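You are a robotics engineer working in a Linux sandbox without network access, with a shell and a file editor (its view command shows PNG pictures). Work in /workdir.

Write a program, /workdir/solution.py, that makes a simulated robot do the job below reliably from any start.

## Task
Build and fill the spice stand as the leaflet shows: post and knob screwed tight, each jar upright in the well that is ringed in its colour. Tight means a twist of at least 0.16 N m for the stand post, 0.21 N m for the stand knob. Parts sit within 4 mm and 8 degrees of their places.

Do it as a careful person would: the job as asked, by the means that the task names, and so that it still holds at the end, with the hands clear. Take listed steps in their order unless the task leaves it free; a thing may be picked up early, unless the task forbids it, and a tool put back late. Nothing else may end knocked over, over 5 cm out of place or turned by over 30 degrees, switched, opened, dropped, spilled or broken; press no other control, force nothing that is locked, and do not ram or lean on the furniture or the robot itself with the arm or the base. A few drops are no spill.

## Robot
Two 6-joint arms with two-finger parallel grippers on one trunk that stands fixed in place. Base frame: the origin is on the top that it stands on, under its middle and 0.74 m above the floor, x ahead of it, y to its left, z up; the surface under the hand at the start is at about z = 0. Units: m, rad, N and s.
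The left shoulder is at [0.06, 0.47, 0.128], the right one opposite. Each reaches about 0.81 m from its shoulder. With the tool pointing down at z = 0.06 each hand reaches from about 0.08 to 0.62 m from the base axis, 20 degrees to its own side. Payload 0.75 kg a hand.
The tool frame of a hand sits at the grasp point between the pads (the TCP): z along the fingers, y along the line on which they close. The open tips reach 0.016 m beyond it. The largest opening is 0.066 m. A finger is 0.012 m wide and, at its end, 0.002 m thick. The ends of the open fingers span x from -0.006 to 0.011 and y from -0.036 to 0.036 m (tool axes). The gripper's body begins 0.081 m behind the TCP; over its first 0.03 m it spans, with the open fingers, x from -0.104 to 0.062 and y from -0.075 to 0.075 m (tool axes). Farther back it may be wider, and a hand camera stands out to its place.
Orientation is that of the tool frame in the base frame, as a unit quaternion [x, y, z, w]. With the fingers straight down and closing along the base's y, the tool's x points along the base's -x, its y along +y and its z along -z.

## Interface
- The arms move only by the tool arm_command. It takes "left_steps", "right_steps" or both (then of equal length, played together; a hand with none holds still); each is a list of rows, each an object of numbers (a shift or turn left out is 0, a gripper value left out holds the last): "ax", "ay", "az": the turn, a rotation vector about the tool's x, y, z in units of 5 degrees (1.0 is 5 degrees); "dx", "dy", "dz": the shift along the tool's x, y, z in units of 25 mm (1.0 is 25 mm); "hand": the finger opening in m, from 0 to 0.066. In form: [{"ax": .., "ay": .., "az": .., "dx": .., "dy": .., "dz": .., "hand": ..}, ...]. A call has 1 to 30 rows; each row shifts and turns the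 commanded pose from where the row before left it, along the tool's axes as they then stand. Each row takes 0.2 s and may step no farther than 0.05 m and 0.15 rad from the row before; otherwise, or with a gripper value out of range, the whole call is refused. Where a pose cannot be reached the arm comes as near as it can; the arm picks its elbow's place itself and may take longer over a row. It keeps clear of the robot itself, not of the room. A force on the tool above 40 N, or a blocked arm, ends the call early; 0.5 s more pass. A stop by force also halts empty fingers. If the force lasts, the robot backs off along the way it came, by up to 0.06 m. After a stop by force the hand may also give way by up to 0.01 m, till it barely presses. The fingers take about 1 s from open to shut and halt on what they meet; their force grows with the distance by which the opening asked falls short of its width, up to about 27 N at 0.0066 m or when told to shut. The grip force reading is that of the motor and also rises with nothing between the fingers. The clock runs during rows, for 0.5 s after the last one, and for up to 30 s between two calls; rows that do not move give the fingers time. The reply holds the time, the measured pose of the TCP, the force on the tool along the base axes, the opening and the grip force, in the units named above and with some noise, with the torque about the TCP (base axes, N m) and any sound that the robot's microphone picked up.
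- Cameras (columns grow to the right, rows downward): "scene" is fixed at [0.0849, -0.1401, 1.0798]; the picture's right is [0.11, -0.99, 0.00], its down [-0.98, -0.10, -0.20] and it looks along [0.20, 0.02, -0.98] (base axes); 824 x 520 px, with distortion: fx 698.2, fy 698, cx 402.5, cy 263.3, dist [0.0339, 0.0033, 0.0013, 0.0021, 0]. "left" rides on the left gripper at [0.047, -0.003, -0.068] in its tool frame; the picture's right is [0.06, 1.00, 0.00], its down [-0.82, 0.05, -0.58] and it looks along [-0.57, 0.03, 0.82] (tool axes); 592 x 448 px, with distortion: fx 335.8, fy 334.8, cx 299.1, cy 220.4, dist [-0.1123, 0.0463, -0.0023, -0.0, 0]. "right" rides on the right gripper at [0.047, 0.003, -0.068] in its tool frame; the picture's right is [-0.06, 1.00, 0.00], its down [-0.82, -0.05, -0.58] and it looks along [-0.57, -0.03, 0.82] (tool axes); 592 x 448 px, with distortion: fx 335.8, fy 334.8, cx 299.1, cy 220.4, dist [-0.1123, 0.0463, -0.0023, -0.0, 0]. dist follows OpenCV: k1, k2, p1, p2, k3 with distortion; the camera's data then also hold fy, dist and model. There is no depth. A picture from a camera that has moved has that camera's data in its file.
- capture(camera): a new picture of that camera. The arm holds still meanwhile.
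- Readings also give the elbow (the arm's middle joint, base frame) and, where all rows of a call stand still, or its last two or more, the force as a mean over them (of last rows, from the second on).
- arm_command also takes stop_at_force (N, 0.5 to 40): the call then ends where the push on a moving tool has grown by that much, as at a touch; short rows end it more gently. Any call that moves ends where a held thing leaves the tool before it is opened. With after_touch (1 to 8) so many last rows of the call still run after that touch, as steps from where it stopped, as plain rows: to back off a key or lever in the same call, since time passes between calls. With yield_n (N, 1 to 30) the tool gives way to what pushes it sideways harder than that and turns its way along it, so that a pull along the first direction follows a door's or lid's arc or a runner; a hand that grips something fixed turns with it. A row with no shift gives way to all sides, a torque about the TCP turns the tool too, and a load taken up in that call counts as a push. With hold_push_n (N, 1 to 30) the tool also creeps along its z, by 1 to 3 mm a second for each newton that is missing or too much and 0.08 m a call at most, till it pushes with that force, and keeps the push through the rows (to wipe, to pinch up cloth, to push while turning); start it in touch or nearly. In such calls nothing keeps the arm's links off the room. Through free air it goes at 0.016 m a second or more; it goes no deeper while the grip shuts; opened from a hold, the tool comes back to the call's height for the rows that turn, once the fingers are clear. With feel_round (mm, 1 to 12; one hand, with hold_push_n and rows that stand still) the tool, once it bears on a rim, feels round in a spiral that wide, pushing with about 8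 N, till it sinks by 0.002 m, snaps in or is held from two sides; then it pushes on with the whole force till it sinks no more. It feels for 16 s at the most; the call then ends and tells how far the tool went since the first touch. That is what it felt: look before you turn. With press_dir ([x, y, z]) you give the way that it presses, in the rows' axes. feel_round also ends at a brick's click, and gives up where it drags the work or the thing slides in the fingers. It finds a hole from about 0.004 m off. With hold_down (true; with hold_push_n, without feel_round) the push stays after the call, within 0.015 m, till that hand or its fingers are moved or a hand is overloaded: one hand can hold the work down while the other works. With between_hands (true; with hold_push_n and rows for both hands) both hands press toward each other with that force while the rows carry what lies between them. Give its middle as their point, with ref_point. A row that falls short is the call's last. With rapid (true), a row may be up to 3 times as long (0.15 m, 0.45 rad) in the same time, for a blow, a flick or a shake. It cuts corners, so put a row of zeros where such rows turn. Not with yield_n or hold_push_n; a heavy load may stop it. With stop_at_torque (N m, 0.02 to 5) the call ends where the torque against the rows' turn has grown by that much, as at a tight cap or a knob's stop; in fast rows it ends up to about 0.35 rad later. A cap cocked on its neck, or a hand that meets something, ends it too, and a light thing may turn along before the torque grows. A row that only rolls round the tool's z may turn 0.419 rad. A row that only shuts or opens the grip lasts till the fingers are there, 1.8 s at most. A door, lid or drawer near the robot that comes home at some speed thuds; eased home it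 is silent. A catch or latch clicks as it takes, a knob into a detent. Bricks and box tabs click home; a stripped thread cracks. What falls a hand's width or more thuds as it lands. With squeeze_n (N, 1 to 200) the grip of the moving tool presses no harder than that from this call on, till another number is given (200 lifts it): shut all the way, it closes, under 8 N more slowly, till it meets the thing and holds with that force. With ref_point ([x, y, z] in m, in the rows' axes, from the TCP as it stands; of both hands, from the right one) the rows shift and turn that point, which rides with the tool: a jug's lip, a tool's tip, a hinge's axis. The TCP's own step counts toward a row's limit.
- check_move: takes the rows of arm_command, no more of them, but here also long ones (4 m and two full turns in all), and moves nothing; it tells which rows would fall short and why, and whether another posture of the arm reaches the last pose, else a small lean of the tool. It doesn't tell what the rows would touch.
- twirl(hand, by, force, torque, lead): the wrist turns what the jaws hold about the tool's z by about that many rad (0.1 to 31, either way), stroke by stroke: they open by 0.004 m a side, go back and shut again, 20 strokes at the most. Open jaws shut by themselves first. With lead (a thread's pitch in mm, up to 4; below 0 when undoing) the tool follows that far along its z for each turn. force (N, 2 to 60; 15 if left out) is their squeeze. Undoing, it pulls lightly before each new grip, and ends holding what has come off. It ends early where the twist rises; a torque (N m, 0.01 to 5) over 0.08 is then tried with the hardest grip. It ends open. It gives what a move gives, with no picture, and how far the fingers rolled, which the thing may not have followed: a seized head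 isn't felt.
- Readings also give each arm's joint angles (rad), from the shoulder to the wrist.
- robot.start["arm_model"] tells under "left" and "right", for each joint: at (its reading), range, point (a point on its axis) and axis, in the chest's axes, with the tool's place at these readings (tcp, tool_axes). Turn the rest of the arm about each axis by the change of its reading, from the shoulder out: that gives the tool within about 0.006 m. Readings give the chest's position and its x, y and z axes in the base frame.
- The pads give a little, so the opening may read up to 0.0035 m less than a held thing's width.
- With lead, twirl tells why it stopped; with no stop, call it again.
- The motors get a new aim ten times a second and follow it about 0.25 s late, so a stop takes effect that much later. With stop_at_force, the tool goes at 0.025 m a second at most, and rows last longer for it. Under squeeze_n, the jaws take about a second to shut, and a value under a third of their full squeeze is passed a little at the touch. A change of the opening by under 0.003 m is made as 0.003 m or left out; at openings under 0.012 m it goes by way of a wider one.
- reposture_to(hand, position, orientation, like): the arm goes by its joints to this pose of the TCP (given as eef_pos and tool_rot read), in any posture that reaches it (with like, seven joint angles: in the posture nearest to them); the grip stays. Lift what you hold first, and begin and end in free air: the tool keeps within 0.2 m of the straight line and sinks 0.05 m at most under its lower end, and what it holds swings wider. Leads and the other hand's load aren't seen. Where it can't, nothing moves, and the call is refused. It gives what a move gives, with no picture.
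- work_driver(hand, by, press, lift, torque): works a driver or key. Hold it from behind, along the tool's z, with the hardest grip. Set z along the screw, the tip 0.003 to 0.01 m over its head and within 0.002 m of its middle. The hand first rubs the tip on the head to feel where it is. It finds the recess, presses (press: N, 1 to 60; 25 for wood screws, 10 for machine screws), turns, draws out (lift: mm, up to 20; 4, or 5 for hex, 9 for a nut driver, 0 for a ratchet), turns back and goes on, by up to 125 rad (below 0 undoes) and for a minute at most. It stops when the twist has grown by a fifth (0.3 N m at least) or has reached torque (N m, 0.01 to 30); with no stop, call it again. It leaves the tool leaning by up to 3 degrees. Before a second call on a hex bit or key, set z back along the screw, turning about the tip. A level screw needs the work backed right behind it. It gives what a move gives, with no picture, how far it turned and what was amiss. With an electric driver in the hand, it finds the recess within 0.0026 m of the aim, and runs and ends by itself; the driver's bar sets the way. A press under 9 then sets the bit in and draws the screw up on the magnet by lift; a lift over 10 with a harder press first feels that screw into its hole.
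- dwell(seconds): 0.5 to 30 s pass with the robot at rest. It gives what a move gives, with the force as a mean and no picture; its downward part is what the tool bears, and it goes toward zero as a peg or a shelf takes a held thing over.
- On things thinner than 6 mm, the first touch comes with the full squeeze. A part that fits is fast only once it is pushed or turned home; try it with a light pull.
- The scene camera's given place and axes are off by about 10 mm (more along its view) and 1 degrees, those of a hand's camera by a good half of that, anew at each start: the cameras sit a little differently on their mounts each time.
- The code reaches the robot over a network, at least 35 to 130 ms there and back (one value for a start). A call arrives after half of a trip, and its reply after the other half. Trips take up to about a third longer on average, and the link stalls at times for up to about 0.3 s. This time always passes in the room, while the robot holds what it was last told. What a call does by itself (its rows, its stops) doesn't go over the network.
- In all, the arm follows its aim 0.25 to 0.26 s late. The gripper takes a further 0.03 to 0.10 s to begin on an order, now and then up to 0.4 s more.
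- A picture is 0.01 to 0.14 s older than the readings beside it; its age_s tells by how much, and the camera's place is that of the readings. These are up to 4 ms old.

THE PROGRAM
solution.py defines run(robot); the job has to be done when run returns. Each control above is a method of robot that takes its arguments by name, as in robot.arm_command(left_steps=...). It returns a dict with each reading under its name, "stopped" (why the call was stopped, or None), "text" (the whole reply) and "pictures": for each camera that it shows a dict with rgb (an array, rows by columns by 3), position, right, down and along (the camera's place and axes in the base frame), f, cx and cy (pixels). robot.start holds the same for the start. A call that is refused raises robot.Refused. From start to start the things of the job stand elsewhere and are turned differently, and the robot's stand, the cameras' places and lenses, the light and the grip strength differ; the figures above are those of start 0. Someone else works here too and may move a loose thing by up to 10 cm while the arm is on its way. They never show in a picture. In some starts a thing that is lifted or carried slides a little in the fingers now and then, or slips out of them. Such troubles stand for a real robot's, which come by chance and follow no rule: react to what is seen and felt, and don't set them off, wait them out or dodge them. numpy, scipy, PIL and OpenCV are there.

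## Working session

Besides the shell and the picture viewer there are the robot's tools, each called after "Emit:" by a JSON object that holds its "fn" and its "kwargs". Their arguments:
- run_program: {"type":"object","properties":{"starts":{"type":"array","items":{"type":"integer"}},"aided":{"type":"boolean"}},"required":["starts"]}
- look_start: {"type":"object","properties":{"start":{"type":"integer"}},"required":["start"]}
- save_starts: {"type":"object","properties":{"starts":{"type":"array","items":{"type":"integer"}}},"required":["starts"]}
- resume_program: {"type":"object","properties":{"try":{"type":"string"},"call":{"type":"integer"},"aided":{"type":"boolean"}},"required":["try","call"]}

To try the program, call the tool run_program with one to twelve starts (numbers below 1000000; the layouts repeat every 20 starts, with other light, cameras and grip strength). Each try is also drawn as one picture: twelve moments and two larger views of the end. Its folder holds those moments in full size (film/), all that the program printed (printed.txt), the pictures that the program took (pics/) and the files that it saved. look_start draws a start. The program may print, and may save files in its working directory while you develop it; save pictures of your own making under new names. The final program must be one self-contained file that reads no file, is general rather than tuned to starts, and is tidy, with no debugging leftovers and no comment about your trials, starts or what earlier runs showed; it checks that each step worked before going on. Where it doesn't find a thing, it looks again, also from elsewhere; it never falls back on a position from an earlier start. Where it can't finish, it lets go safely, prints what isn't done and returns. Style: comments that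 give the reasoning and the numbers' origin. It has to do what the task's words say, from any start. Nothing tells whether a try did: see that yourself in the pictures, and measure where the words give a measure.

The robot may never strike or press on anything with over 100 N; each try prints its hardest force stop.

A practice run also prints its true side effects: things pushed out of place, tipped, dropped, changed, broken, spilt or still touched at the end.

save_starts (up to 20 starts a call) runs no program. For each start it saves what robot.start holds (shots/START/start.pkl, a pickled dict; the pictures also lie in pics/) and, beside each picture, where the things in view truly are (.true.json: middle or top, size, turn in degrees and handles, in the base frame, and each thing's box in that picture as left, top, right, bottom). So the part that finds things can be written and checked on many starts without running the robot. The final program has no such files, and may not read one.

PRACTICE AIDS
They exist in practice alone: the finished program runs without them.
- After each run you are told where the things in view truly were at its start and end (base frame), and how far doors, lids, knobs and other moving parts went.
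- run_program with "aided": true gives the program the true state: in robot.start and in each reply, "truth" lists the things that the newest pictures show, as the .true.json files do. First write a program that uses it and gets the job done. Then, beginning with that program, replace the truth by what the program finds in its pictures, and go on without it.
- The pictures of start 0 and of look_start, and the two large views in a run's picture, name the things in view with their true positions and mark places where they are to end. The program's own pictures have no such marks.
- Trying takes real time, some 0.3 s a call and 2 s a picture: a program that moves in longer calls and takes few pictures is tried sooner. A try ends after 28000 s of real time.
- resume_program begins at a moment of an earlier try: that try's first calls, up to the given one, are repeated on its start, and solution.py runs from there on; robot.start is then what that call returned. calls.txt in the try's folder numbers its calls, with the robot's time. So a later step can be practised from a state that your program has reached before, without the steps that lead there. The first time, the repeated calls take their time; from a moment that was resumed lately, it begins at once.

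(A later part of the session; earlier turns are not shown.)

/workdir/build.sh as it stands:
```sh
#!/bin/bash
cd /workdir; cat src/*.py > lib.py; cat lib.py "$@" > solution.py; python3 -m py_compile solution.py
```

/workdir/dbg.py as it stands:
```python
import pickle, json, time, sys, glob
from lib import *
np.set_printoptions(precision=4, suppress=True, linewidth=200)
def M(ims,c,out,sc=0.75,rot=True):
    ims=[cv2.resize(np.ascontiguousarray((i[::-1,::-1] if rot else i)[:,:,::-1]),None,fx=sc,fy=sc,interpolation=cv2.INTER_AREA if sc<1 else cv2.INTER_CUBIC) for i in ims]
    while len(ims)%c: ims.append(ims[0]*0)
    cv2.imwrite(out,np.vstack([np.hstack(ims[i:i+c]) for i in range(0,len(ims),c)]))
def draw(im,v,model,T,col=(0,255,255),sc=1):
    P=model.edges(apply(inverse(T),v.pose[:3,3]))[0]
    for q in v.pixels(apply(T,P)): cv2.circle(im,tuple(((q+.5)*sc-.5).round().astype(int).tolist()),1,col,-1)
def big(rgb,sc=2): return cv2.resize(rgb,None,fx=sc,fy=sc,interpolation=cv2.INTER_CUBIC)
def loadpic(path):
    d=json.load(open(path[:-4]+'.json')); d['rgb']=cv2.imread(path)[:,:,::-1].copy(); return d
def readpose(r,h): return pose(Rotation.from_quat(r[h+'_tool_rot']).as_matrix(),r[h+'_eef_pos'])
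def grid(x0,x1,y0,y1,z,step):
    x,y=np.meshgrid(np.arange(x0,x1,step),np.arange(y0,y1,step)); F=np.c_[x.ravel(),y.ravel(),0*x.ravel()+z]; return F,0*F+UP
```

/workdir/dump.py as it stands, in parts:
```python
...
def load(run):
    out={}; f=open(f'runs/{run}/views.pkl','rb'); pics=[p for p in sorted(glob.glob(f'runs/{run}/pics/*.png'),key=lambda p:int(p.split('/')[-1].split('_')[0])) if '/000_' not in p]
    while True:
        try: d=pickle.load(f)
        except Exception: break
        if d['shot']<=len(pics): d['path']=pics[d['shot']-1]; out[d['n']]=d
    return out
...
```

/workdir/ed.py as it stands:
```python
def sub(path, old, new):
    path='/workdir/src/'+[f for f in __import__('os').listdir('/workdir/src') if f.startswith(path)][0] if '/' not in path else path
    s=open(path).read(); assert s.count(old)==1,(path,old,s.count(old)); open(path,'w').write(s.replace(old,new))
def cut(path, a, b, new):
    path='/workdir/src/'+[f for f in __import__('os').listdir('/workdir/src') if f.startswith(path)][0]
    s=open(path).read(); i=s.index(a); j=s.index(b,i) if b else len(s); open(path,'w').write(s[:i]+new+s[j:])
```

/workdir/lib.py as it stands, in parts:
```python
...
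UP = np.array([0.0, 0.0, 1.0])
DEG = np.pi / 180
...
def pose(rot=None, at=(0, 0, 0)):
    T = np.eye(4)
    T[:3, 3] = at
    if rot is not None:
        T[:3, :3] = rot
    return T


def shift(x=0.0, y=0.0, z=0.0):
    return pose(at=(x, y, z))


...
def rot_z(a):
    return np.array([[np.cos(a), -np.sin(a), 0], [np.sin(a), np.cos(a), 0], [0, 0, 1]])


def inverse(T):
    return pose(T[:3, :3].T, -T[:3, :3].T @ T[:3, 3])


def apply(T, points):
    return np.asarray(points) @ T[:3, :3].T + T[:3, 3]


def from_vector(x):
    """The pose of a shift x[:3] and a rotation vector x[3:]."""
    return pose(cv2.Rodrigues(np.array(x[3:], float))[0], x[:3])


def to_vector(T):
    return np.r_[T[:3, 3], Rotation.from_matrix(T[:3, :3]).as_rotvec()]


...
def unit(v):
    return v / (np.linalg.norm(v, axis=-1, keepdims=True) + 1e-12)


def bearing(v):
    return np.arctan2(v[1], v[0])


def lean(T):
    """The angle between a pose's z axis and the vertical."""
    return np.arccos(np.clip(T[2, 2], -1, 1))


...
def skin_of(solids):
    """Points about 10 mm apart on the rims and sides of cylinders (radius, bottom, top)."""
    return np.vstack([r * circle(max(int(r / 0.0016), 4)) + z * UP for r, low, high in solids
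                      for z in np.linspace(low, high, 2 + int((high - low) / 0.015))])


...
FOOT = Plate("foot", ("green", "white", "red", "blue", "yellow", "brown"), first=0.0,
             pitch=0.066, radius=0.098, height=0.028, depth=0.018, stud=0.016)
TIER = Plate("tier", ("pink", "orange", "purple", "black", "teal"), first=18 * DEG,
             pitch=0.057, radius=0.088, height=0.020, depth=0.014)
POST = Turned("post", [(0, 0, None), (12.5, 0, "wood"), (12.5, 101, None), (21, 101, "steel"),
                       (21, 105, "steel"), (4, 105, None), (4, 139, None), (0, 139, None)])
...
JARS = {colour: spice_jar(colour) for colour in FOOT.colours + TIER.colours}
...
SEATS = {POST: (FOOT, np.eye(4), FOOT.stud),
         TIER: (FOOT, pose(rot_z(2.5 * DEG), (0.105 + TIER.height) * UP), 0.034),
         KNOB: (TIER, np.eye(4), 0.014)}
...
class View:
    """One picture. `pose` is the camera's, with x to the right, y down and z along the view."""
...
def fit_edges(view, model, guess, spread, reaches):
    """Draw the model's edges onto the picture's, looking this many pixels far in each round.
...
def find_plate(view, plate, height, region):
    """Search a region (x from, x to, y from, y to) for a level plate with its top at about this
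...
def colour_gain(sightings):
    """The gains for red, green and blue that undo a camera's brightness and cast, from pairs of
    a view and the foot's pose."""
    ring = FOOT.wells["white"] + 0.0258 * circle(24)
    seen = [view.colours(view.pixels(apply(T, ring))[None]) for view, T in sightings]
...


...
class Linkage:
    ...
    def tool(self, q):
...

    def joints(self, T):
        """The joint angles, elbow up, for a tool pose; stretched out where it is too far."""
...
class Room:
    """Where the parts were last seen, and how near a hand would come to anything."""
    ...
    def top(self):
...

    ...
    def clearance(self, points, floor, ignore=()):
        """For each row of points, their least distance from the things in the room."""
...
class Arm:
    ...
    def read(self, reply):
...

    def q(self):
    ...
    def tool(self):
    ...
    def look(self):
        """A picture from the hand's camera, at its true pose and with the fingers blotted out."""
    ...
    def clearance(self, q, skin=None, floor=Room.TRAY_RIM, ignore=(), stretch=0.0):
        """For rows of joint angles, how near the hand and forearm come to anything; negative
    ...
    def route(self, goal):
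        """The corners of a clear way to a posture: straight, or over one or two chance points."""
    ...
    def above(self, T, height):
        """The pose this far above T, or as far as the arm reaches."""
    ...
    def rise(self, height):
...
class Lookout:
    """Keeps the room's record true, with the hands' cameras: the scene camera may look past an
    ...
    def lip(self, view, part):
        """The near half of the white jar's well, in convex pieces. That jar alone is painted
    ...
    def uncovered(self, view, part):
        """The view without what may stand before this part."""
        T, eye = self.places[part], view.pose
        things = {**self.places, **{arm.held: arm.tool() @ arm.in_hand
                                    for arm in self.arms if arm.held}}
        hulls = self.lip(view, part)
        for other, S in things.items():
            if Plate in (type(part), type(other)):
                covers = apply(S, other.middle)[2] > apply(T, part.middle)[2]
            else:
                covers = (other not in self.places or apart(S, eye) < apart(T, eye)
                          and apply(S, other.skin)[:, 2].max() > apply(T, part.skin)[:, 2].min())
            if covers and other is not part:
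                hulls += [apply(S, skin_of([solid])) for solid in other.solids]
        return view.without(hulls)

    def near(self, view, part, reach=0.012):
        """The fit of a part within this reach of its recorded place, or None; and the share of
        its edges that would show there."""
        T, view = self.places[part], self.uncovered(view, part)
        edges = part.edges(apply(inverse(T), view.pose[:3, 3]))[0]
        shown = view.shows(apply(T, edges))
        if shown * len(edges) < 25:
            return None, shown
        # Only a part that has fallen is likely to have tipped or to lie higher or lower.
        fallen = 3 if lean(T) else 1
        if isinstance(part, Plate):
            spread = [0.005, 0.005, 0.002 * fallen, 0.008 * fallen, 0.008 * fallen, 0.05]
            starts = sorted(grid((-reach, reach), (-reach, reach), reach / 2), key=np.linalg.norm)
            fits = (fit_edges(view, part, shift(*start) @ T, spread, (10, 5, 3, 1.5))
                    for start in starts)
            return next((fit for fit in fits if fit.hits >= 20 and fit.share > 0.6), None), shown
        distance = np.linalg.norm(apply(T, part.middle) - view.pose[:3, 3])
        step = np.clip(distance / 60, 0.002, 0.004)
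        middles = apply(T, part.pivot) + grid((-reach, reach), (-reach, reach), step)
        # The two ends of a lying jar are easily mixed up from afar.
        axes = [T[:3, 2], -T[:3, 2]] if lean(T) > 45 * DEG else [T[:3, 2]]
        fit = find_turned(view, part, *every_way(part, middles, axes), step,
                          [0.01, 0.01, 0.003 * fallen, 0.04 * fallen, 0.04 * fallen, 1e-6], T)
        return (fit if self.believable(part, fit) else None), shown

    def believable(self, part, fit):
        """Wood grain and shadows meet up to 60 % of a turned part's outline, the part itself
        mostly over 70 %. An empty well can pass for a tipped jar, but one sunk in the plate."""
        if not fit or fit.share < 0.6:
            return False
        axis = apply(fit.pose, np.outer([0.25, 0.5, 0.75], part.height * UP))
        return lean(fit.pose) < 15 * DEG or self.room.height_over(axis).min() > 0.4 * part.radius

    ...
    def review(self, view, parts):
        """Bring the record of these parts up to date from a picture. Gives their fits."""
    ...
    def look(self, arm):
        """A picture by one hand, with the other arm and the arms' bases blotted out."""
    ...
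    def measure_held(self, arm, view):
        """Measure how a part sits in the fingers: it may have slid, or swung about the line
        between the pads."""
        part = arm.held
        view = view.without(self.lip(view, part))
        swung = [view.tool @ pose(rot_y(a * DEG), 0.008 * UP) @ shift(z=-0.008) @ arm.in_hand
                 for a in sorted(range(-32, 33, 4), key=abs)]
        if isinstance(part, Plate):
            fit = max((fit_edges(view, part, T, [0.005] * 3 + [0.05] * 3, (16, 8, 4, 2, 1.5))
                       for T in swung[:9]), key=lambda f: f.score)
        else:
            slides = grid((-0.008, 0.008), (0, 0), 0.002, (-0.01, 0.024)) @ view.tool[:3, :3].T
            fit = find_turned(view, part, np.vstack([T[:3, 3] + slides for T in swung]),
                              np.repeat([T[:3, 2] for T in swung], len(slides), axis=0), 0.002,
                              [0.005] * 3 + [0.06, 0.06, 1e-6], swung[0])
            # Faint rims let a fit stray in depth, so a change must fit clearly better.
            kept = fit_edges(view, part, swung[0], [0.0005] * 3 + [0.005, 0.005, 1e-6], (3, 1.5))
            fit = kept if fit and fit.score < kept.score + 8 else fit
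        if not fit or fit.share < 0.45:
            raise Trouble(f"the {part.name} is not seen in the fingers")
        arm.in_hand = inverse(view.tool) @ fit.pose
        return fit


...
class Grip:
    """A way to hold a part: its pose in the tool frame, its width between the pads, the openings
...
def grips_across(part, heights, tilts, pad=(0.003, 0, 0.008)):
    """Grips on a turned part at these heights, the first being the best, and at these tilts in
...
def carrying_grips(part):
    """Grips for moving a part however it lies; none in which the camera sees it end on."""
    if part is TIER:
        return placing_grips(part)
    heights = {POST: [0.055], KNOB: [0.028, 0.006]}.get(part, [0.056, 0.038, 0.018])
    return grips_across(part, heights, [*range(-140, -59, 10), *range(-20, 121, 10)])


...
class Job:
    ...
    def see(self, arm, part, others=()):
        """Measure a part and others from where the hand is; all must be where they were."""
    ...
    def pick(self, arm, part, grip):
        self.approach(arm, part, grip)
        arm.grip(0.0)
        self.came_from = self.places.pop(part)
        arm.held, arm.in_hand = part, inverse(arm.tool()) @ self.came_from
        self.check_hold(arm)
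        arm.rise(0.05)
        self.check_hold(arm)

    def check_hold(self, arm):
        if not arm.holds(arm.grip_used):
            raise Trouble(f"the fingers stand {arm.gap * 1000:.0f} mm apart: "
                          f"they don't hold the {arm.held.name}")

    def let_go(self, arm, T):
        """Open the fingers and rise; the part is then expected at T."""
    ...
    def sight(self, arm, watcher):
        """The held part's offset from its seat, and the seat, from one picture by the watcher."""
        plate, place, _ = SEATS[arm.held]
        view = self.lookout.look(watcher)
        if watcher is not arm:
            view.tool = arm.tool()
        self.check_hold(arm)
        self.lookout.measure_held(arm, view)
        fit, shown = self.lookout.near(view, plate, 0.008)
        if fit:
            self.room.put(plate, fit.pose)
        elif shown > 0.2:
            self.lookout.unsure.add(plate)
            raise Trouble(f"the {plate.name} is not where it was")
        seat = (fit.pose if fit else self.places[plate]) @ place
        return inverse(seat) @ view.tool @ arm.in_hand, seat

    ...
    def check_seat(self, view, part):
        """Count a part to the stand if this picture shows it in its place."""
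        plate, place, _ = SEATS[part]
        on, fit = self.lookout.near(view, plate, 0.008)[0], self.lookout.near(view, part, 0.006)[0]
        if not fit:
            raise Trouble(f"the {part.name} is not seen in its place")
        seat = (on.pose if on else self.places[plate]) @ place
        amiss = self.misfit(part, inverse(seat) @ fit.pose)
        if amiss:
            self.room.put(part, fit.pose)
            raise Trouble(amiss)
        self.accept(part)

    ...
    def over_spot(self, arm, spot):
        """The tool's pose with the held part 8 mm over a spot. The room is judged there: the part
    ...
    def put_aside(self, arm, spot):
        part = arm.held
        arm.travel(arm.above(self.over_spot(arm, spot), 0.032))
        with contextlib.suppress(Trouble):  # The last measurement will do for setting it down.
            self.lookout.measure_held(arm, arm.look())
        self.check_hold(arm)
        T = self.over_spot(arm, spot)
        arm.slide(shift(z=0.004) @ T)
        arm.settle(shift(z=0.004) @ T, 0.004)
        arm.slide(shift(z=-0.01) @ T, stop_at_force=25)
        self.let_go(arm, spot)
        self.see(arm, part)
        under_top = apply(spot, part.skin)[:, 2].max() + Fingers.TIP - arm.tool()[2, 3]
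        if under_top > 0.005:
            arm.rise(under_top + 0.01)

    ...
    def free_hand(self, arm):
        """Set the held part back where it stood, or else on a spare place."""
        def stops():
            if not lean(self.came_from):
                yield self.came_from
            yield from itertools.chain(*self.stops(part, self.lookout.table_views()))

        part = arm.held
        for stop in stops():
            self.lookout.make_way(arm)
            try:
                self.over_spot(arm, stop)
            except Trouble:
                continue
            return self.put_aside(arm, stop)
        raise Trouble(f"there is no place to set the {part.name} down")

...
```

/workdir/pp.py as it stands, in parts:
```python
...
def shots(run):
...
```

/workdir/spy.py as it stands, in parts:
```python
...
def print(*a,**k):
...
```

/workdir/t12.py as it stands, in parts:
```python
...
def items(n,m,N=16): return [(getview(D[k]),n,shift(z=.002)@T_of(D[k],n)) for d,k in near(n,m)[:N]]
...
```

```bash
cd /workdir && cat > t54.py <<'E'
from pp import *
run=sys.argv[1]; a,b=int(sys.argv[2]),int(sys.argv[3]); show=list(map(int,sys.argv[4:]))
S=shots(run); G={}
for n in [n for n in S][:30]:
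    side='left' if 'left' in S[n][1] else 'right'
    v=View(loadpic(S[n][1])); f=find_plate(v,FOOT,0.028,(0.15,0.5,-0.3,0.1))
    if f.hits>150: G.setdefault(side,[]).append((v,f.pose)); best=f
G={k:colour_gain(g) for k,g in G.items()}
F=pose(rot_z(bearing(best.pose[:,0])),(*best.pose[:2,3],0.028)); ims=[]; last=F
for n in [n for n in S if a<=n<=b]:
    if 'left' not in S[n][1]: continue
    p=loadpic(S[n][1]); v=View(p,G['left'])
    ft=max((fit_edges(v,FOOT,shift(x,y,0)@last,[0.005,0.005,0.005,0.02,0.02,0.1],(16,8,4,2,1.5)) for x in np.arange(-.024,.025,.012) for y in np.arange(-.024,.025,.012)),key=lambda f:f.hits)
    if ft.hits<60: print(n,'no foot',ft.hits); continue
    last=ft.pose
    seat=ft.pose@shift(z=0.125)
    t=max((fit_edges(v,TIER,seat@shift(x,y,z),[0.005]*3+[0.05]*3,(16,8,4,2,1.5)) for z in np.arange(0,0.07,0.012) for x in (-0.008,0,0.008) for y in (-0.008,0,0.008)),key=lambda f:f.hits)
    o=inverse(seat)@t.pose
    print(n,'foot',ft.hits,(to_vector(inverse(F)@ft.pose)*np.r_[[1000]*3,[1/DEG]*3]).round(1),'tier',t.hits,(seat[:3,:3]@o[:3,3]*1000).round(1),(to_vector(o)[3:]/DEG).round(1),flush=True)
E
python3 t54.py 035_start219 395 500; python3 t54.py 035_start216 395 700
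```

```text
398 foot 128 [24.2  6.8 19.3 -0.5 -2.9 -4.5] tier 19 [-12.1  10.5  51.8] [ 0.4 -1.1 -2. ]
409 foot 123 [24.3  6.1 19.1 -0.8 -3.6 -4.7] tier 161 [-0.7  4.8 57.6] [-4.7  0.   2.8]
413 foot 113 [24.3  6.  19.3 -0.7 -3.8 -4.8] tier 145 [ 0.3  2.2 38.6] [-0.5 -0.1  2.8]
415 foot 106 [24.1  6.1 19.6 -0.6 -3.9 -4.7] tier 138 [ 0.8  1.9 26.9] [-0.8 -0.2  2.7]
417 foot 100 [23.8  5.8 20.  -0.7 -3.8 -4.8] tier 134 [-0.   1.8 20.3] [-0.4  0.4  2.1]
419 foot 127 [24.   6.4 19.3 -0.8 -3.7 -4.7] tier 159 [-1.2  3.8 47. ] [-0.5  0.3  2.3]
422 foot 115 [24.   6.3 19.4 -0.7 -3.9 -4.8] tier 146 [-0.1  1.9 38.2] [-0.4 -0.1  2.7]
424 foot 105 [23.9  6.2 19.7 -0.7 -3.8 -4.8] tier 136 [ 1.3  0.6 26. ] [-0.  -0.5  2.8]
426 foot 102 [23.4  6.1 20.3 -0.7 -3.7 -4.7] tier 134 [ 0.9  0.8 17.8] [-0.   0.2  2.4]
428 foot 123 [23.7  6.2 19.8 -0.8 -3.5 -4.7] tier 158 [-0.3  3.  47.9] [-0.2 -0.1  2.8]
431 foot 125 [23.7  6.2 19.5 -0.8 -3.5 -4.7] tier 153 [ 0.8  2.  39.3] [-0.4 -0.1  2.4]
433 foot 104 [23.3  6.  20.2 -0.9 -3.6 -4.8] tier 132 [ 1.8 -0.6 23.5] [-0.2 -0.7  2.5]
435 foot 100 [23.3  6.1 20.3 -0.8 -3.5 -4.7] tier 133 [ 1.   1.4 19.1] [-0.1 -0.   2. ]
437 foot 122 [23.4  5.8 20.3 -0.9 -3.4 -4.7] tier 161 [-0.6  3.4 46.9] [-0.4 -0.1  1.9]
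441 foot 111 [23.8  6.  19.9 -0.7 -3.6 -4.7] tier 145 [ 0.   2.3 38.2] [-0.5 -0.3  2.6]
443 foot 103 [23.9  5.9 19.9 -0.7 -3.7 -4.8] tier 137 [ 1.4  0.5 25.6] [-0.1 -0.6  2.8]
445 foot 100 [23.7  6.  20.  -0.7 -3.6 -4.7] tier 133 [ 0.2  2.3 20.4] [0.2 0.3 2. ]
447 foot 118 [23.6  5.8 20.  -0.9 -3.5 -4.8] tier 156 [-0.9  3.6 46.7] [0.1 0.1 2.3]
450 foot 112 [23.8  6.  19.8 -0.8 -3.7 -4.8] tier 149 [ 1.   1.3 37. ] [-0.4 -0.1  2.7]
452 foot 103 [23.8  6.  19.9 -0.7 -3.8 -4.8] tier 139 [ 0.8  1.2 25.3] [-0.7 -0.2  2.5]
454 foot 99 [24.   6.1 19.6 -0.7 -4.  -4.8] tier 136 [ 0.4  1.8 21.2] [-0.1  0.8  2.1]
469 foot 132 [23.9  6.5 19.4 -0.7 -3.6 -4.8] tier 18 [-0.9  7.4 -3.7] [ 0.1  2.7 -3.5]
480 foot 120 [24.2  6.1 19.2 -0.9 -3.7 -4.8] tier 155 [-2.4  4.2 58.4] [-5.9 -0.1  3.2]
483 foot 117 [23.5  5.7 20.2 -1.  -3.6 -4.8] tier 149 [ 0.4  2.1 39.6] [-0.4  0.   2.6]
485 foot 108 [23.4  5.7 20.6 -0.9 -3.7 -4.8] tier 144 [-0.3  1.8 37.6] [-0.2 -0.   2.7]
487 foot 102 [23.9  5.9 20.  -0.7 -3.9 -4.8] tier 136 [ 0.8  1.2 27.2] [-0.1 -0.   2.8]
489 foot 98 [23.7  5.8 20.2 -0.7 -3.9 -4.8] tier 137 [ 0.8  1.3 13.6] [-1.4  0.1  2.3]
491 foot 99 [23.6  5.8 20.5 -0.8 -3.8 -4.8] tier 128 [-0.3 -0.6  0.1] [-1.   0.1  2.6]
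494 foot 99 [23.9  6.  20.  -0.8 -3.9 -4.8] tier 173 [-0.5 -0.5  0.1] [0.1 0.1 2.7]
400 foot 132 [  9.6 -13.7   9.1   0.2  -1.   -2.6] tier 21 [-15.4  -4.9  56.3] [ 2.2  1.8 -1.5]
411 foot 133 [  7.6 -11.5   8.7   0.1  -1.3  -2.3] tier 167 [-4.3 -3.2 58.5] [-4.3 -0.1  2.8]
429 foot 134 [  9.6 -14.5   9.5   0.1  -1.2  -2.7] tier 21 [-12.7  -5.9  55.6] [ 1. -1.  2.]
442 foot 136 [  7.3 -11.8   9.    0.1  -1.2  -2.4] tier 165 [-2.9 -5.5 62. ] [-1.9 -0.2  2.5]
461 foot 135 [  9.8 -13.6  11.    0.2  -1.2  -2.6] tier 21 [ 9.2 -7.7 26.4] [ 1.  -0.8  0.9]
472 foot 135 [  7.6 -11.7   9.1   0.3  -1.4  -2.3] tier 181 [-3.9 -7.6 63. ] [-0.1 -0.4  3.2]
490 foot 133 [  9.4 -13.4   8.9   0.2  -1.3  -2.6] tier 21 [-13.2  -5.2  56.2] [ 0.4 -0.5  2.2]
502 foot 129 [  7.2 -11.7   8.9   0.2  -1.3  -2.3] tier 143 [-3.5 -2.8 50.8] [-12.6  -0.4   3.2]
521 foot 132 [  9.7 -13.9   9.6   0.2  -1.3  -2.7] tier 24 [-16.6  -6.1  52.9] [-0.1  1.8 -2.7]
535 foot 133 [  6.5 -11.8   9.8   0.1  -1.1  -2.3] tier 187 [-6.6 -2.7 56.2] [-0.7 -2.4  3.3]
553 foot 134 [  9.2 -13.6   9.5   0.2  -1.1  -2.6] tier 22 [-16.   -6.9  52.8] [-0.4  1.6 -3.3]
564 foot 132 [  7.7 -11.6   8.5   0.1  -1.4  -2.4] tier 178 [-1.8 -2.8 56.1] [ 2.6 -1.2  2. ]
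583 foot 132 [  8.8 -13.3   9.3   0.1  -1.1  -2.5] tier 26 [-13.7  -5.8  56.7] [ 1.3 -0.2  0.8]
596 foot 134 [  7.6 -11.7   9.2   0.3  -1.3  -2.3] tier 160 [-3.2 -5.1 60.3] [-5.3 -0.3  2.4]
604 foot 113 [  7.5 -11.9   9.3   0.2  -1.2  -2.3] tier 146 [-0.2  0.9 36.1] [-0.4 -0.8  2.6]
611 foot 125 [  6.4 -12.1   9.8   0.1  -1.   -2.3] tier 149 [ 1.3  0.  40.1] [-0.1 -0.7  2.6]
613 foot 105 [  6.7 -12.    9.4   0.1  -1.1  -2.4] tier 148 [ 1.1  1.  25.4] [-0.5 -0.7  2.3]
615 foot 100 [  6.8 -11.9   9.3   0.2  -1.2  -2.3] tier 150 [ 1.3  0.7 16.5] [-0.3 -0.2  2.1]
617 foot 97 [  6.8 -12.    9.4   0.1  -1.1  -2.3] tier 152 [-0.3  0.2  8.9] [-0.4 -0.7  2.3]
619 foot 102 [  6.8 -12.1   9.2   0.1  -1.1  -2.4] tier 155 [-0.2  0.1  0.1] [-0.4 -0.6  2.4]
622 foot 103 [  7.4 -11.7   8.4   0.2  -1.3  -2.4] tier 191 [-0.5  0.   0.7] [ 0.1 -0.   2.4]
```

```bash
cd /workdir && cat > t55.py <<'E'
from pp import *
import lib
exec(open('t53.py').read().split('old=Lookout')[0])
old=Lookout.uncovered
for run,ns in (('035_start219',(413,415,431,491,494)),('035_start216',(604,613,619,622))):
    S=shots(run); G={}
    for n in [n for n in S][:30]:
        side='left' if 'left' in S[n][1] else 'right'
        v=View(loadpic(S[n][1])); f=find_plate(v,FOOT,0.028,(0.15,0.5,-0.3,0.1))
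        if f.hits>150: G.setdefault(side,[]).append((v,f.pose)); best=f
    G={k:colour_gain(g) for k,g in G.items()}
    F=pose(rot_z(bearing(best.pose[:,0])),(*best.pose[:2,3],0.028))
    for n in ns:
        p=loadpic(S[n][1]); v=View(p,G['left'])
        t=max((fit_edges(v,FOOT,shift(x,y,z)@F,[0.005,0.005,0.005,0.03,0.03,0.05],(16,8,4,2,1.5)) for z in (0.01,) for x in np.arange(-.03,.031,.012) for y in np.arange(-.03,.031,.012)),key=lambda f:f.hits)
        t=fit_edges(v,FOOT,t.pose,[0.005,0.005,0.005,0.03,0.03,0.05],(3,2,1.5))
        P=v.pose=F@inverse(t.pose)@v.pose
        tt=max((fit_edges(v,TIER,F@SEATS[TIER][1]@shift(x,y,z),[0.005]*3+[0.05]*3,(16,8,4,2,1.5)) for z in np.arange(0,0.08,0.01) for x in (-0.008,0,0.008) for y in (-0.008,0,0.008)),key=lambda f:f.hits)
        print(run,n,t.hits,'tier rel',((inverse(F)@tt.pose)[:3,3]*1000).round(1),(to_vector(inverse(F)@tt.pose)[3:]/DEG).round(1))
        for name,fn in (('old',old),('new',uncovered2)):
            Lookout.uncovered=fn; out=[]
            for e in ([0,0,0,0,0,0],[0,0,0,DEG,0,0],[0,0,0,0,DEG,0],[0,0,0.004,0,0,0]):
                D=shift(*F[:3,3])@from_vector(np.array(e,float))@shift(*-F[:3,3]); v.pose=D@P
                room=Room(Job.SHOULDERS.values()); room.places[FOOT]=F
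                for part in [POST]+[JARS[c] for c in FOOT.colours]:
                    room.places[part]=F@SEATS[part][1]; room.stand.add(part)
                room.places[TIER]=D@tt.pose
                f,sh=Lookout(room,[]).near(v,FOOT,0.008)
                out.append(f and ((apply(f.pose,0.125*UP)-apply(D@F,0.125*UP))*1000).round(1))
            print('    ',name,*out)
E
python3 t55.py
```

```text
035_start219 413 113 tier rel [  0.1  -0.2 163.2] [-0.4 -0.3  2.8]
     old [-0.   0.1 -0. ] [-0.   2.2  0.2] [-2.   0.   0.1] [ 0.4 -0.5 -2.7]
     new [-0.2  0.2  0.3] [-0.3  1.7  0.6] [-1.9  0.2  0.6] [ 0.5 -0.8 -2.1]
035_start219 415 105 tier rel [  1.    1.7 150.1] [-0.2 -0.8  3. ]
     old [0.  0.1 0.1] [0.1 2.1 0.3] [-1.9  0.   0.1] [ 0.5 -0.6 -2.6]
     new [-0.1  0.1  0.2] [-0.2  1.7  0.4] [-1.8  0.1  0.5] [ 0.5 -0.8 -2. ]
035_start219 431 123 tier rel [  0.1   0.2 164.3] [-0.4 -0.2  2.4]
     old [ 0.1 -0.  -0.2] [0.1 2.  0.1] [-1.9 -0.1  0.1] [ 0.6 -0.6 -2.6]
     new [-0.1  0.1  0.1] [-0.1  1.6  0.2] [-1.7  0.1  0.4] [ 0.5 -0.9 -2.2]
035_start219 491 98 tier rel [  0.7   0.  125. ] [-0.7  0.   2.8]
     old [-0.1  0.  -0.2] [-0.   2.1  0.2] [-2.  -0.   0.1] [ 0.3 -0.5 -2.7]
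     new [-0.1  0.1  0.1] [-0.1  1.6  0.3] [-1.8  0.1  0.5] [ 0.5 -0.9 -2.2]
035_start219 494 98 tier rel [  0.7  -0.3 124.6] [ 0.3 -0.2  2.6]
     old [-0.   0.  -0.3] [-0.   2.1  0. ] [-2.  -0.1 -0. ] [ 0.4 -0.6 -2.8]
     new [-0.1  0.1  0.1] [-0.1  1.5  0.2] [-1.8  0.1  0.4] [ 0.4 -0.9 -2.2]
035_start216 604 113 tier rel [ -0.8  -0.3 161.9] [-0.5 -0.7  2.6]
     old [ 0.1 -0.1 -0.2] [0.  1.9 0.4] [-1.9 -0.1  0.2] [ 0.4 -0.7 -2.6]
     new [-0.   0.  -0.1] [-0.1  1.6  0.3] [-1.6  0.1  0.3] [ 0.5 -1.  -2.2]
035_start216 613 103 tier rel [ -1.4   0.8 151.9] [-0.8 -0.4  2.3]
     old [ 0.1 -0.1 -0.1] [0.  2.  0.3] [-1.9 -0.1  0. ] [ 0.3 -0.6 -2.8]
     new [-0.  0. -0.] [-0.1  1.6  0.3] [-1.6  0.   0.2] [ 0.4 -1.  -2.2]
035_start216 619 102 tier rel [  0.1  -0.  125.4] [-0.5 -0.3  2.4]
     old [ 0.1  0.  -0.1] [0.1 2.  0.2] [-2. -0. -0.] [ 0.4 -0.6 -2.6]
     new [-0.1 -0.  -0.1] [-0.1  1.6  0.3] [-1.7  0.   0.3] [ 0.5 -1.  -2.1]
035_start216 622 103 tier rel [ -0.   -0.5 125.2] [ 0.2 -0.2  2.4]
     old [ 0.  -0.  -0.1] [0.1 2.  0.2] [-1.9 -0.1 -0.1] [ 0.4 -0.5 -2.7]
     new [-0.   0.  -0.1] [-0.1  1.5  0.2] [-1.6 -0.   0.1] [ 0.6 -1.1 -2.4]
```

```bash
cd /workdir && cat > t56.py <<'E'
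from pp import *
import lib
exec(open('t53.py').read().split('old=Lookout')[0])
Lookout.uncovered=uncovered2
res={}
rng=np.random.default_rng(0)
for run in [f'035_start{k}' for k in range(210,220)]+[f'029_start{k}' for k in range(200,210)]:
    S=shots(run); G={}
    for n in [n for n in S][:30]:
        side='left' if 'left' in S[n][1] else 'right'
        v=View(loadpic(S[n][1])); f=find_plate(v,FOOT,0.028,(0.15,0.5,-0.3,0.1))
        if f.hits>150: G.setdefault(side,[]).append((v,f.pose)); best=f
    G={k:colour_gain(g) for k,g in G.items()}
    F=pose(rot_z(bearing(best.pose[:,0])),(*best.pose[:2,3],0.028))
    N=[n for n in S]; side=lambda n: 'left' if 'left' in S[n][1] else 'right'
    # the watcher's last picture: a left picture far away after at least three such, followed by another kind
    P={n:np.array(json.load(open(S[n][1][:-4]+'.json'))['position']) for n in N}
    ends=[N[i] for i in range(3,len(N)-1) if all(np.linalg.norm(P[N[i]]-P[N[i-k]])<0.006 for k in (1,2,3)) and np.linalg.norm(P[N[i]]-P[N[i+1]])>0.05 and np.linalg.norm(P[N[i]]-F[:3,3])>0.3]
    for n in ends:
        p=loadpic(S[n][1]); v=View(p,G[side(n)])
        t=max((fit_edges(v,FOOT,shift(x,y,z)@F,[0.005,0.005,0.005,0.03,0.03,0.05],(16,8,4,2,1.5)) for z in (0.01,) for x in np.arange(-.036,.037,.012) for y in np.arange(-.036,.037,.012)),key=lambda f:f.hits)
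        if t.hits<60: continue
        P0=v.pose=F@inverse(t.pose)@v.pose
        tt=fit_edges(v,TIER,F@SEATS[TIER][1],[0.005]*3+[0.05]*3,(16,8,4,2,1.5))
        if tt.hits<120 or abs((inverse(F)@tt.pose)[2,3]-0.125)>0.004: continue
        line=[]
        for tilt,zs in ((0.008,0.002),(0.024,0.006),(0.05,0.01)):
            E=[]
            rng=np.random.default_rng(n)
            for k in range(6):
                e=np.r_[rng.normal(size=3)*0.002,rng.normal(size=2)*0.6*DEG,0]
                D=shift(*F[:3,3])@from_vector(e)@shift(*-F[:3,3]); v.pose=D@P0
                room=Room(Job.SHOULDERS.values()); room.places[FOOT]=F
                for part in [POST]+[JARS[c] for c in FOOT.colours]:
                    room.places[part]=F@SEATS[part][1]; room.stand.add(part)
                room.places[TIER]=D@tt.pose
                f=fit_edges(Lookout(room,[]).uncovered(v,FOOT),FOOT,F,[0.005,0.005,zs,tilt,tilt,0.05],(10,5,3,1.5))
                if f.hits>=20 and f.share>0.6:
                    d=(D@tt.pose)[:3,3]-apply(f.pose,0.125*UP); u=unit((P0[:3,3]-F[:3,3])*(1,1,0))
                    E.append([d@u,d@np.cross(UP,u),d[2]])
            E=np.array(E)*1000; res.setdefault(tilt,[]).extend(E); line.append(f'{len(E)} {E.mean(0).round(1)} {E.std(0).round(1)}')
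        print(run,n,*line,sep=' | ',flush=True)
for k,E in res.items(): print(k,len(E),np.mean(E,0).round(2),np.std(E,0).round(2))
E
time python3 t56.py
```

```text
035_start210 | 444 | 6 [-0.2 -0.1 -0.7] [0.9 1.  0.8] | 6 [ 0.2 -0.1 -0.1] [0.9 0.4 1.1] | 5 [ 0.2 -0.1 -0.3] [1.1 0.4 1.5]
035_start211 | 352 | 6 [ 0.   0.  -0.1] [1.1 1.  0.5] | 6 [0.4 0.3 0.3] [0.5 0.3 0.1] | 6 [0.5 0.4 0.4] [0.2 0.2 0.3]
035_start213 | 406 | 4 [ 0.5 -0.5 -0.3] [0.5 1.1 0.7] | 4 [0.5 0.1 0.2] [0.8 0.8 0.7] | 4 [-0.2  0.8 -0.5] [0.5 0.7 0.6]
035_start214 | 391 | 6 [ 0.8 -0.6  0.9] [0.7 1.2 1.2] | 5 [ 0.3 -0.2  0.4] [0.5 0.6 0.8] | 5 [-0.1 -0.1  0. ] [0.4 0.3 0.8]
035_start215 | 436 | 6 [-0.8 -1.1 -0.2] [0.6 1.1 1.3] | 5 [-0.4 -0.6 -0.5] [0.3 0.5 0.6] | 5 [ 0.1 -0.3 -0.3] [0.3 0.3 0.7]
035_start216 | 622 | 6 [0.5 0.4 0.8] [1.4 1.4 1.7] | 6 [0.4 0.3 0.6] [0.7 1.  0.7] | 6 [0.2 0.  0.3] [0.6 0.5 0.5]
035_start218 | 431 | 6 [0.4 0.5 0.2] [0.8 0.8 1.4] | 6 [0.3 0.1 0.3] [0.4 0.3 0.3] | 6 [ 0.2 -0.   0.2] [0.4 0.1 0.2]
035_start219 | 494 | 6 [ 1.1 -0.1 -0.4] [1.5 1.1 1.2] | 6 [ 0.3  0.2 -0.1] [0.7 0.5 0.3] | 6 [-0.6  0.3 -0.5] [0.3 0.3 0.3]
029_start200 | 369 | 5 [-1.  -0.4 -0.9] [1.1 1.1 1.1] | 5 [-0.3 -0.5 -0.1] [0.5 0.4 0.4] | 5 [-0.  -0.4  0. ] [0.3 0.2 0.4]
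029_start201 | 393 | 6 [-0.8 -0.4 -1. ] [1.1 1.1 1.5] | 6 [ 0.  -0.2 -0.1] [0.6 0.5 0.6] | 6 [0.3 0.1 0.1] [0.2 0.2 0.3]
029_start202 | 558 | 5 [-0.7  0.2 -0.8] [1.  0.7 1.4] | 4 [-0.3  0.2 -0.2] [0.5 0.3 0.5] | 4 [-0.1  0.2  0. ] [0.4 0.3 0.4]
029_start204 | 483 | 5 [-1.5  0.5 -0.5] [1.4 1.  0.7] | 5 [-0.8  0.2  0.3] [0.8 0.4 0.2] | 5 [-0.7  0.2  0.4] [0.4 0.1 0.2]
029_start205 | 413 | 5 [ 0.7  0.2 -0. ] [1.  0.8 1. ] | 5 [ 0.8 -0.2  0.4] [0.5 0.4 0.3] | 6 [ 0.8 -1.  -0.6] [0.5 1.4 2.5]
029_start206 | 466 | 6 [ 0.9 -0.4 -0.3] [0.9 1.  1.1] | 5 [ 1.1 -0.4  0.6] [0.5 0.3 0.3] | 5 [ 0.8 -0.3  0.6] [0.5 0.2 0.3]
029_start207 | 418 | 6 [-3.  -1.2 -3.7] [1.  1.2 1.1] | 5 [-0.8 -0.9 -1.1] [0.6 0.5 1. ] | 6 [-0.1 -0.5 -0.9] [0.4 0.5 0.9]
029_start208 | 395 | 5 [1.1 0.3 0.4] [0.8 0.6 0.4] | 5 [ 0.7 -0.4  0.6] [0.4 0.3 0.2] | 5 [ 0.5 -0.7  0.5] [0.2 0.1 0.1]
029_start209 | 424 | 5 [ 1.6 -0.   0.7] [0.7 0.8 0.6] | 5 [ 1.1 -0.1  0.5] [0.3 0.3 0.2] | 5 [ 0.8 -0.1  0.4] [0.3 0.2 0.2]
029_start209 | 457 | 6 [ 3.2 -0.1  1. ] [0.8 0.7 1.3] | 6 [ 2.2 -0.1  0.8] [0.5 0.7 0.3] | 6 [ 1.  -0.2  0.4] [0.3 0.3 0.2]
0.008 100 [ 0.17 -0.18 -0.27] [1.67 1.11 1.55]
0.024 95 [ 0.34 -0.11  0.16] [0.92 0.59 0.72]
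0.05 96 [ 0.22 -0.12  0.02] [0.64 0.63 0.94]
real	1m11.779s
user	1m6.512s
sys	0m0.976s
```

```bash
cd /workdir && cat > e10.py <<'E'
from ed import *
# masks: only what stands above a plate
sub('g_','''        hulls = self.lip(view, part)
        for other, S in things.items():
''','''        hulls = self.lip(view, part)
        # What is sunk in a well hides nothing of the plate's top.
        lowest = -np.inf, -np.inf, T[2, 3] if isinstance(part, Plate) else -np.inf
        for other, S in things.items():
''')
sub('g_','''                hulls += [apply(S, skin_of([solid])) for solid in other.solids]
''','''                hulls += [np.maximum(apply(S, skin_of([solid])), lowest) for solid in other.solids]
''')
sub('g_','''    def near(self, view, part, reach=0.012):''','''    def near(self, view, part, reach=0.012, tipped=False):''')
sub('g_','''        fallen = 3 if lean(T) else 1
''','''        fallen = 3 if tipped or lean(T) else 1
''')
sub('g_','''    def believable(self, part, fit):''','''    def plate_for(self, view, part):
        """As `near`, for the plate that a part goes on. The camera's pose may be a degree off,
        which makes 2 mm at the post's top: for the tier, the picture must tell the foot's lean."""
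        return self.near(view, SEATS[part][0], 0.008, tipped=part is TIER)

    def believable(self, part, fit):''')
sub('i_','''        fit, shown = self.lookout.near(view, plate, 0.008)
''','''        fit, shown = self.lookout.plate_for(view, arm.held)
''')
sub('i_','''        on, fit = self.lookout.near(view, plate, 0.008)[0], self.lookout.near(view, part, 0.006)[0]
''','''        on, fit = self.lookout.plate_for(view, part)[0], self.lookout.near(view, part, 0.006)[0]
''')
# pick: get clear of a close neighbour
sub('i_','''        arm.rise(0.05)
        self.check_hold(arm)

    def check_hold''','''        arm.rise(0.05)
        here, higher = arm.clearance([arm.q(), arm.linkage.joints(arm.above(arm.tool(), 0.04))],
                                     stretch=arm.STRETCH)
        if here < min(0.01, higher):  # It is still beside something that it stood close to.
            arm.rise(0.04)
        self.check_hold(arm)

    def check_hold''')
sub('i_','''        part = arm.held
        arm.grip(arm.grip_used.narrow)
        arm.held = None
''','''        part = arm.held
        arm.grip(arm.grip_used.wide)  # A jar may cling to a pad for the first 6 mm.
        arm.grip(arm.grip_used.narrow)
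        arm.held = None
''')
sub('i_','''        self.let_go(arm, spot)
        self.see(arm, part)
''','''        self.let_go(arm, spot)
        self.lookout.review(arm.look(), [part])
''')
sub('i_','''            try:
                self.over_spot(arm, stop)
            except Trouble:
''','''            try:
                arm.route(arm.linkage.joints(arm.above(self.over_spot(arm, stop), 0.032)))
            except Trouble:
''')
sub('h_','''    return grips_across(part, heights, [*range(-140, -59, 10), *range(-20, 121, 10)])
''','''    grips = grips_across(part, heights, [*range(-140, -59, 10), *range(-20, 121, 10)])
    # Where the fingers have no room otherwise, they may come down only as wide as they go up.
    return grips + [Grip(g.in_hand, g.width, g.narrow, g.narrow, g.cost + 0.005) for g in grips]
''')
E
python3 e10.py && cat > x15.py <<'E'
def run(robot):
    R=Rotation.from_quat(robot.start['left_tool_rot']).as_matrix()
    def show(tag,r):
        t={x['name']:x for x in r.get('truth',[])}
        j=t.get('black allspice jar')
        print(tag,*[r.get(k) for k in ('left_eef_pos','left_finger_gap')],j and (j['centre'],j['tilt']),r.get('stopped')); return j
    def grip(g,tag='',**k): return show(f'grip {g} {tag}',robot.arm_command(left_steps=[{"hand":g},{}],**k))
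    def move(v,tag=''):
        d=R.T@np.array(v)/0.025; return show(f'move {v}',robot.arm_command(left_steps=[dict(dx=d[0],dy=d[1],dz=d[2])]))
    grip(0.060); grip(0.052)
    for k in range(14):
        grip(0.0); j=grip(0.060); j=grip(0.052)
        if j['tilt']>1: print('   STUCK')
        if k%3==2: move((0,0,-0.001))
    for k in range(7): move((0,0,0.006))
E
./build.sh x15.py; awk 'length>100' lib.py
```

```text
(no output)
```

Emit:
{"fn": "resume_program", "kwargs": {"try": "035_start217", "call": 761, "aided": true}}

```text
start 217: the program ran to its end; ended at 1342 s after 55 calls; force stops 0; side effects: none; picture: runs/039_start217/film.png
truly, at the start (base frame, m): spice stand foot middle [0.338, -0.113, 0.022], turned -86.0 degrees; spice tier middle [0.336, -0.474, 0.014], turned -55.0 degrees; green oregano jar middle [0.345, 0.143, 0.042], turned -7.0 degrees; white sea salt jar middle [0.272, 0.217, 0.042], turned 0.0 degrees; red paprika jar middle [0.418, 0.069, 0.042], turned 7.0 degrees; blue thyme jar middle [0.348, 0.287, 0.042], turned 14.0 degrees; yellow mustard jar middle [0.422, 0.213, 0.042], turned -7.0 degrees; brown cumin jar middle [0.268, 0.073, 0.042], turned 0.0 degrees; orange cayenne jar middle [0.273, 0.289, 0.042], turned 7.0 degrees; purple sage jar middle [0.343, 0.071, 0.042], turned 14.0 degrees; black allspice jar middle [0.27, 0.145, 0.042], turned -7.0 degrees; teal parsley jar middle [0.423, 0.285, 0.042], turned 0.0 degrees; pink ginger jar middle [0.347, 0.215, 0.042], turned 7.0 degrees; stand post middle [0.367, -0.327, 0.074], turned -80.0 degrees; stand knob middle [0.258, -0.346, 0.023], turned -80.0 degrees; pale blue jar tray middle [0.346, 0.179, 0.006], turned -91.0 degrees
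truly, at the end (base frame, m): spice stand foot middle [0.338, -0.115, 0.022], turned -87.0 degrees; spice tier middle [0.338, -0.115, 0.143], turned -87.0 degrees; green oregano jar middle [0.342, -0.18, 0.048], turned -54.0 degrees; white sea salt jar middle [0.397, -0.144, 0.048], turned -4.0 degrees; red paprika jar middle [0.393, -0.08, 0.048], turned -54.0 degrees; blue thyme jar middle [0.335, -0.05, 0.048], turned -33.0 degrees; yellow mustard jar middle [0.278, -0.087, 0.048], turned -100.0 degrees; brown cumin jar middle [0.284, -0.151, 0.048], turned -46.0 degrees; orange cayenne jar middle [0.395, -0.11, 0.176], turned -38.0 degrees; purple sage jar middle [0.343, 0.071, 0.042], turned 14.0 degrees; black allspice jar middle [0.289, -0.084, 0.176], turned -9.0 degrees; teal parsley jar middle [0.295, -0.151, 0.176], turned -69.0 degrees; pink ginger jar middle [0.36, -0.167, 0.176], turned -23.0 degrees; stand post middle [0.338, -0.115, 0.098], turned -66.0 degrees; cream parts tray middle [0.33, -0.435, 0.01], turned -80.0 degrees; spice leaflet middle [0.606, -0.105, 0.133], turned -88.0 degrees
, 0.1987] 0.0599 ([0.289, -0.084, 0.176], 0) None
grip 0.052  [0.2982, -0.071, 0.1987] 0.0518 ([0.289, -0.084, 0.176], 0) None
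grip 0.0  [0.2982, -0.0711, 0.1987] 0.0389 ([0.289, -0.084, 0.176], 0) None
grip 0.06  [0.2982, -0.0711, 0.1987] 0.0599 ([0.289, -0.084, 0.176], 0) None
grip 0.052  [0.2981, -0.0711, 0.1987] 0.0518 ([0.289, -0.084, 0.176], 0) None
grip 0.0  [0.2981, -0.0711, 0.1988] 0.0389 ([0.289, -0.084, 0.177], 0) None
grip 0.06  [0.2981, -0.071, 0.1988] 0.0599 ([0.289, -0.084, 0.176], 0) None
grip 0.052  [0.298, -0.0711, 0.1989] 0.0518 ([0.289, -0.084, 0.176], 0) None
move (0, 0, -0.001) [0.298, -0.0711, 0.199] 0.0518 ([0.289, -0.084, 0.176], 0) None
grip 0.0  [0.2982, -0.0713, 0.1992] 0.0389 ([0.289, -0.084, 0.176], 0) None
grip 0.06  [0.298, -0.0711, 0.1975] 0.0599 ([0.289, -0.084, 0.176], 0) None
grip 0.052  [0.298, -0.0712, 0.1977] 0.0518 ([0.289, -0.084, 0.176], 0) None
grip 0.0  [0.298, -0.0712, 0.198] 0.0389 ([0.289, -0.084, 0.177], 0) None
grip 0.06  [0.2979, -0.0712, 0.198] 0.0599 ([0.289, -0.084, 0.176], 0) None
grip 0.052  [0.2979, -0.0712, 0.1982] 0.0518 ([0.289, -0.084, 0.176], 0) None
grip 0.0  [0.2975, -0.0707, 0.1984] 0.0389 ([0.289, -0.084, 0.177], 0) None
grip 0.06  [0.2976, -0.0708, 0.1984] 0.0599 ([0.289, -0.084, 0.176], 0) None
grip 0.052  [0.2976, -0.0707, 0.1985] 0.0518 ([0.289, -0.084, 0.176], 0) None
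move (0, 0, -0.001) [0.2976, -0.0708, 0.1986] 0.0518 ([0.289, -0.084, 0.176], 0) None
grip 0.0  [0.2979, -0.0715, 0.1985] 0.0389 ([0.289, -0.085, 0.176], 0) None
grip 0.06  [0.2975, -0.0711, 0.1984] 0.0599 ([0.289, -0.085, 0.176], 0) None
grip 0.052  [0.2982, -0.0707, 0.1985] 0.0518 ([0.289, -0.085, 0.176], 0) None
grip 0.0  [0.2982, -0.0707, 0.1987] 0.0389 ([0.289, -0.084, 0.177], 1) None
grip 0.06  [0.2983, -0.0711, 0.1989] 0.0599 ([0.289, -0.084, 0.176], 0) None
grip 0.052  [0.2983, -0.0707, 0.1988] 0.0518 ([0.289, -0.084, 0.176], 0) None
move (0, 0, 0.006) [0.2983, -0.0702, 0.2032] 0.0518 ([0.289, -0.084, 0.176], 0) None
move (0, 0, 0.006) [0.2983, -0.0696, 0.208] 0.0518 ([0.289, -0.084, 0.176], 0) None
move (0, 0, 0.006) [0.2983, -0.0698, 0.217] 0.0518 ([0.289, -0.084, 0.176], 0) None
move (0, 0, 0.006) [0.2981, -0.0697, 0.2257] 0.0518 ([0.289, -0.084, 0.176], 0) None
move (0, 0, 0.006) [0.2979, -0.0689, 0.2318] 0.0518 ([0.289, -0.084, 0.176], 0) None
move (0, 0, 0.006) [0.2974, -0.0687, 0.2405] 0.0518 ([0.289, -0.084, 0.176], 0) None
move (0, 0, 0.006) [0.2976, -0.0679, 0.2493] 0.0518 ([0.289, -0.084, 0.176], 0) None
```

```bash
cd /workdir && head -8 runs/039_start217/printed.txt; grep -c STUCK runs/039_start217/printed.txt; ./build.sh && cp solution.py sol_040.py && wc -l solution.py
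```

```text
grip 0.06  [0.2989, -0.0724, 0.1926] 0.0595 ([0.29, -0.084, 0.176], 0) None
grip 0.052  [0.2988, -0.0718, 0.193] 0.0515 ([0.29, -0.084, 0.176], 0) None
grip 0.0  [0.2988, -0.0722, 0.1931] 0.0389 ([0.29, -0.085, 0.177], 0) None
grip 0.06  [0.2988, -0.0721, 0.1934] 0.0599 ([0.291, -0.085, 0.176], 0) None
grip 0.052  [0.2988, -0.0717, 0.194] 0.0518 ([0.291, -0.085, 0.176], 0) None
grip 0.0  [0.2984, -0.072, 0.1941] 0.0389 ([0.289, -0.085, 0.177], 0) None
grip 0.06  [0.2983, -0.0717, 0.1946] 0.0599 ([0.289, -0.085, 0.176], 0) None
grip 0.052  [0.2984, -0.0715, 0.1949] 0.0518 ([0.289, -0.085, 0.176], 0) None
0
2134 solution.py
```

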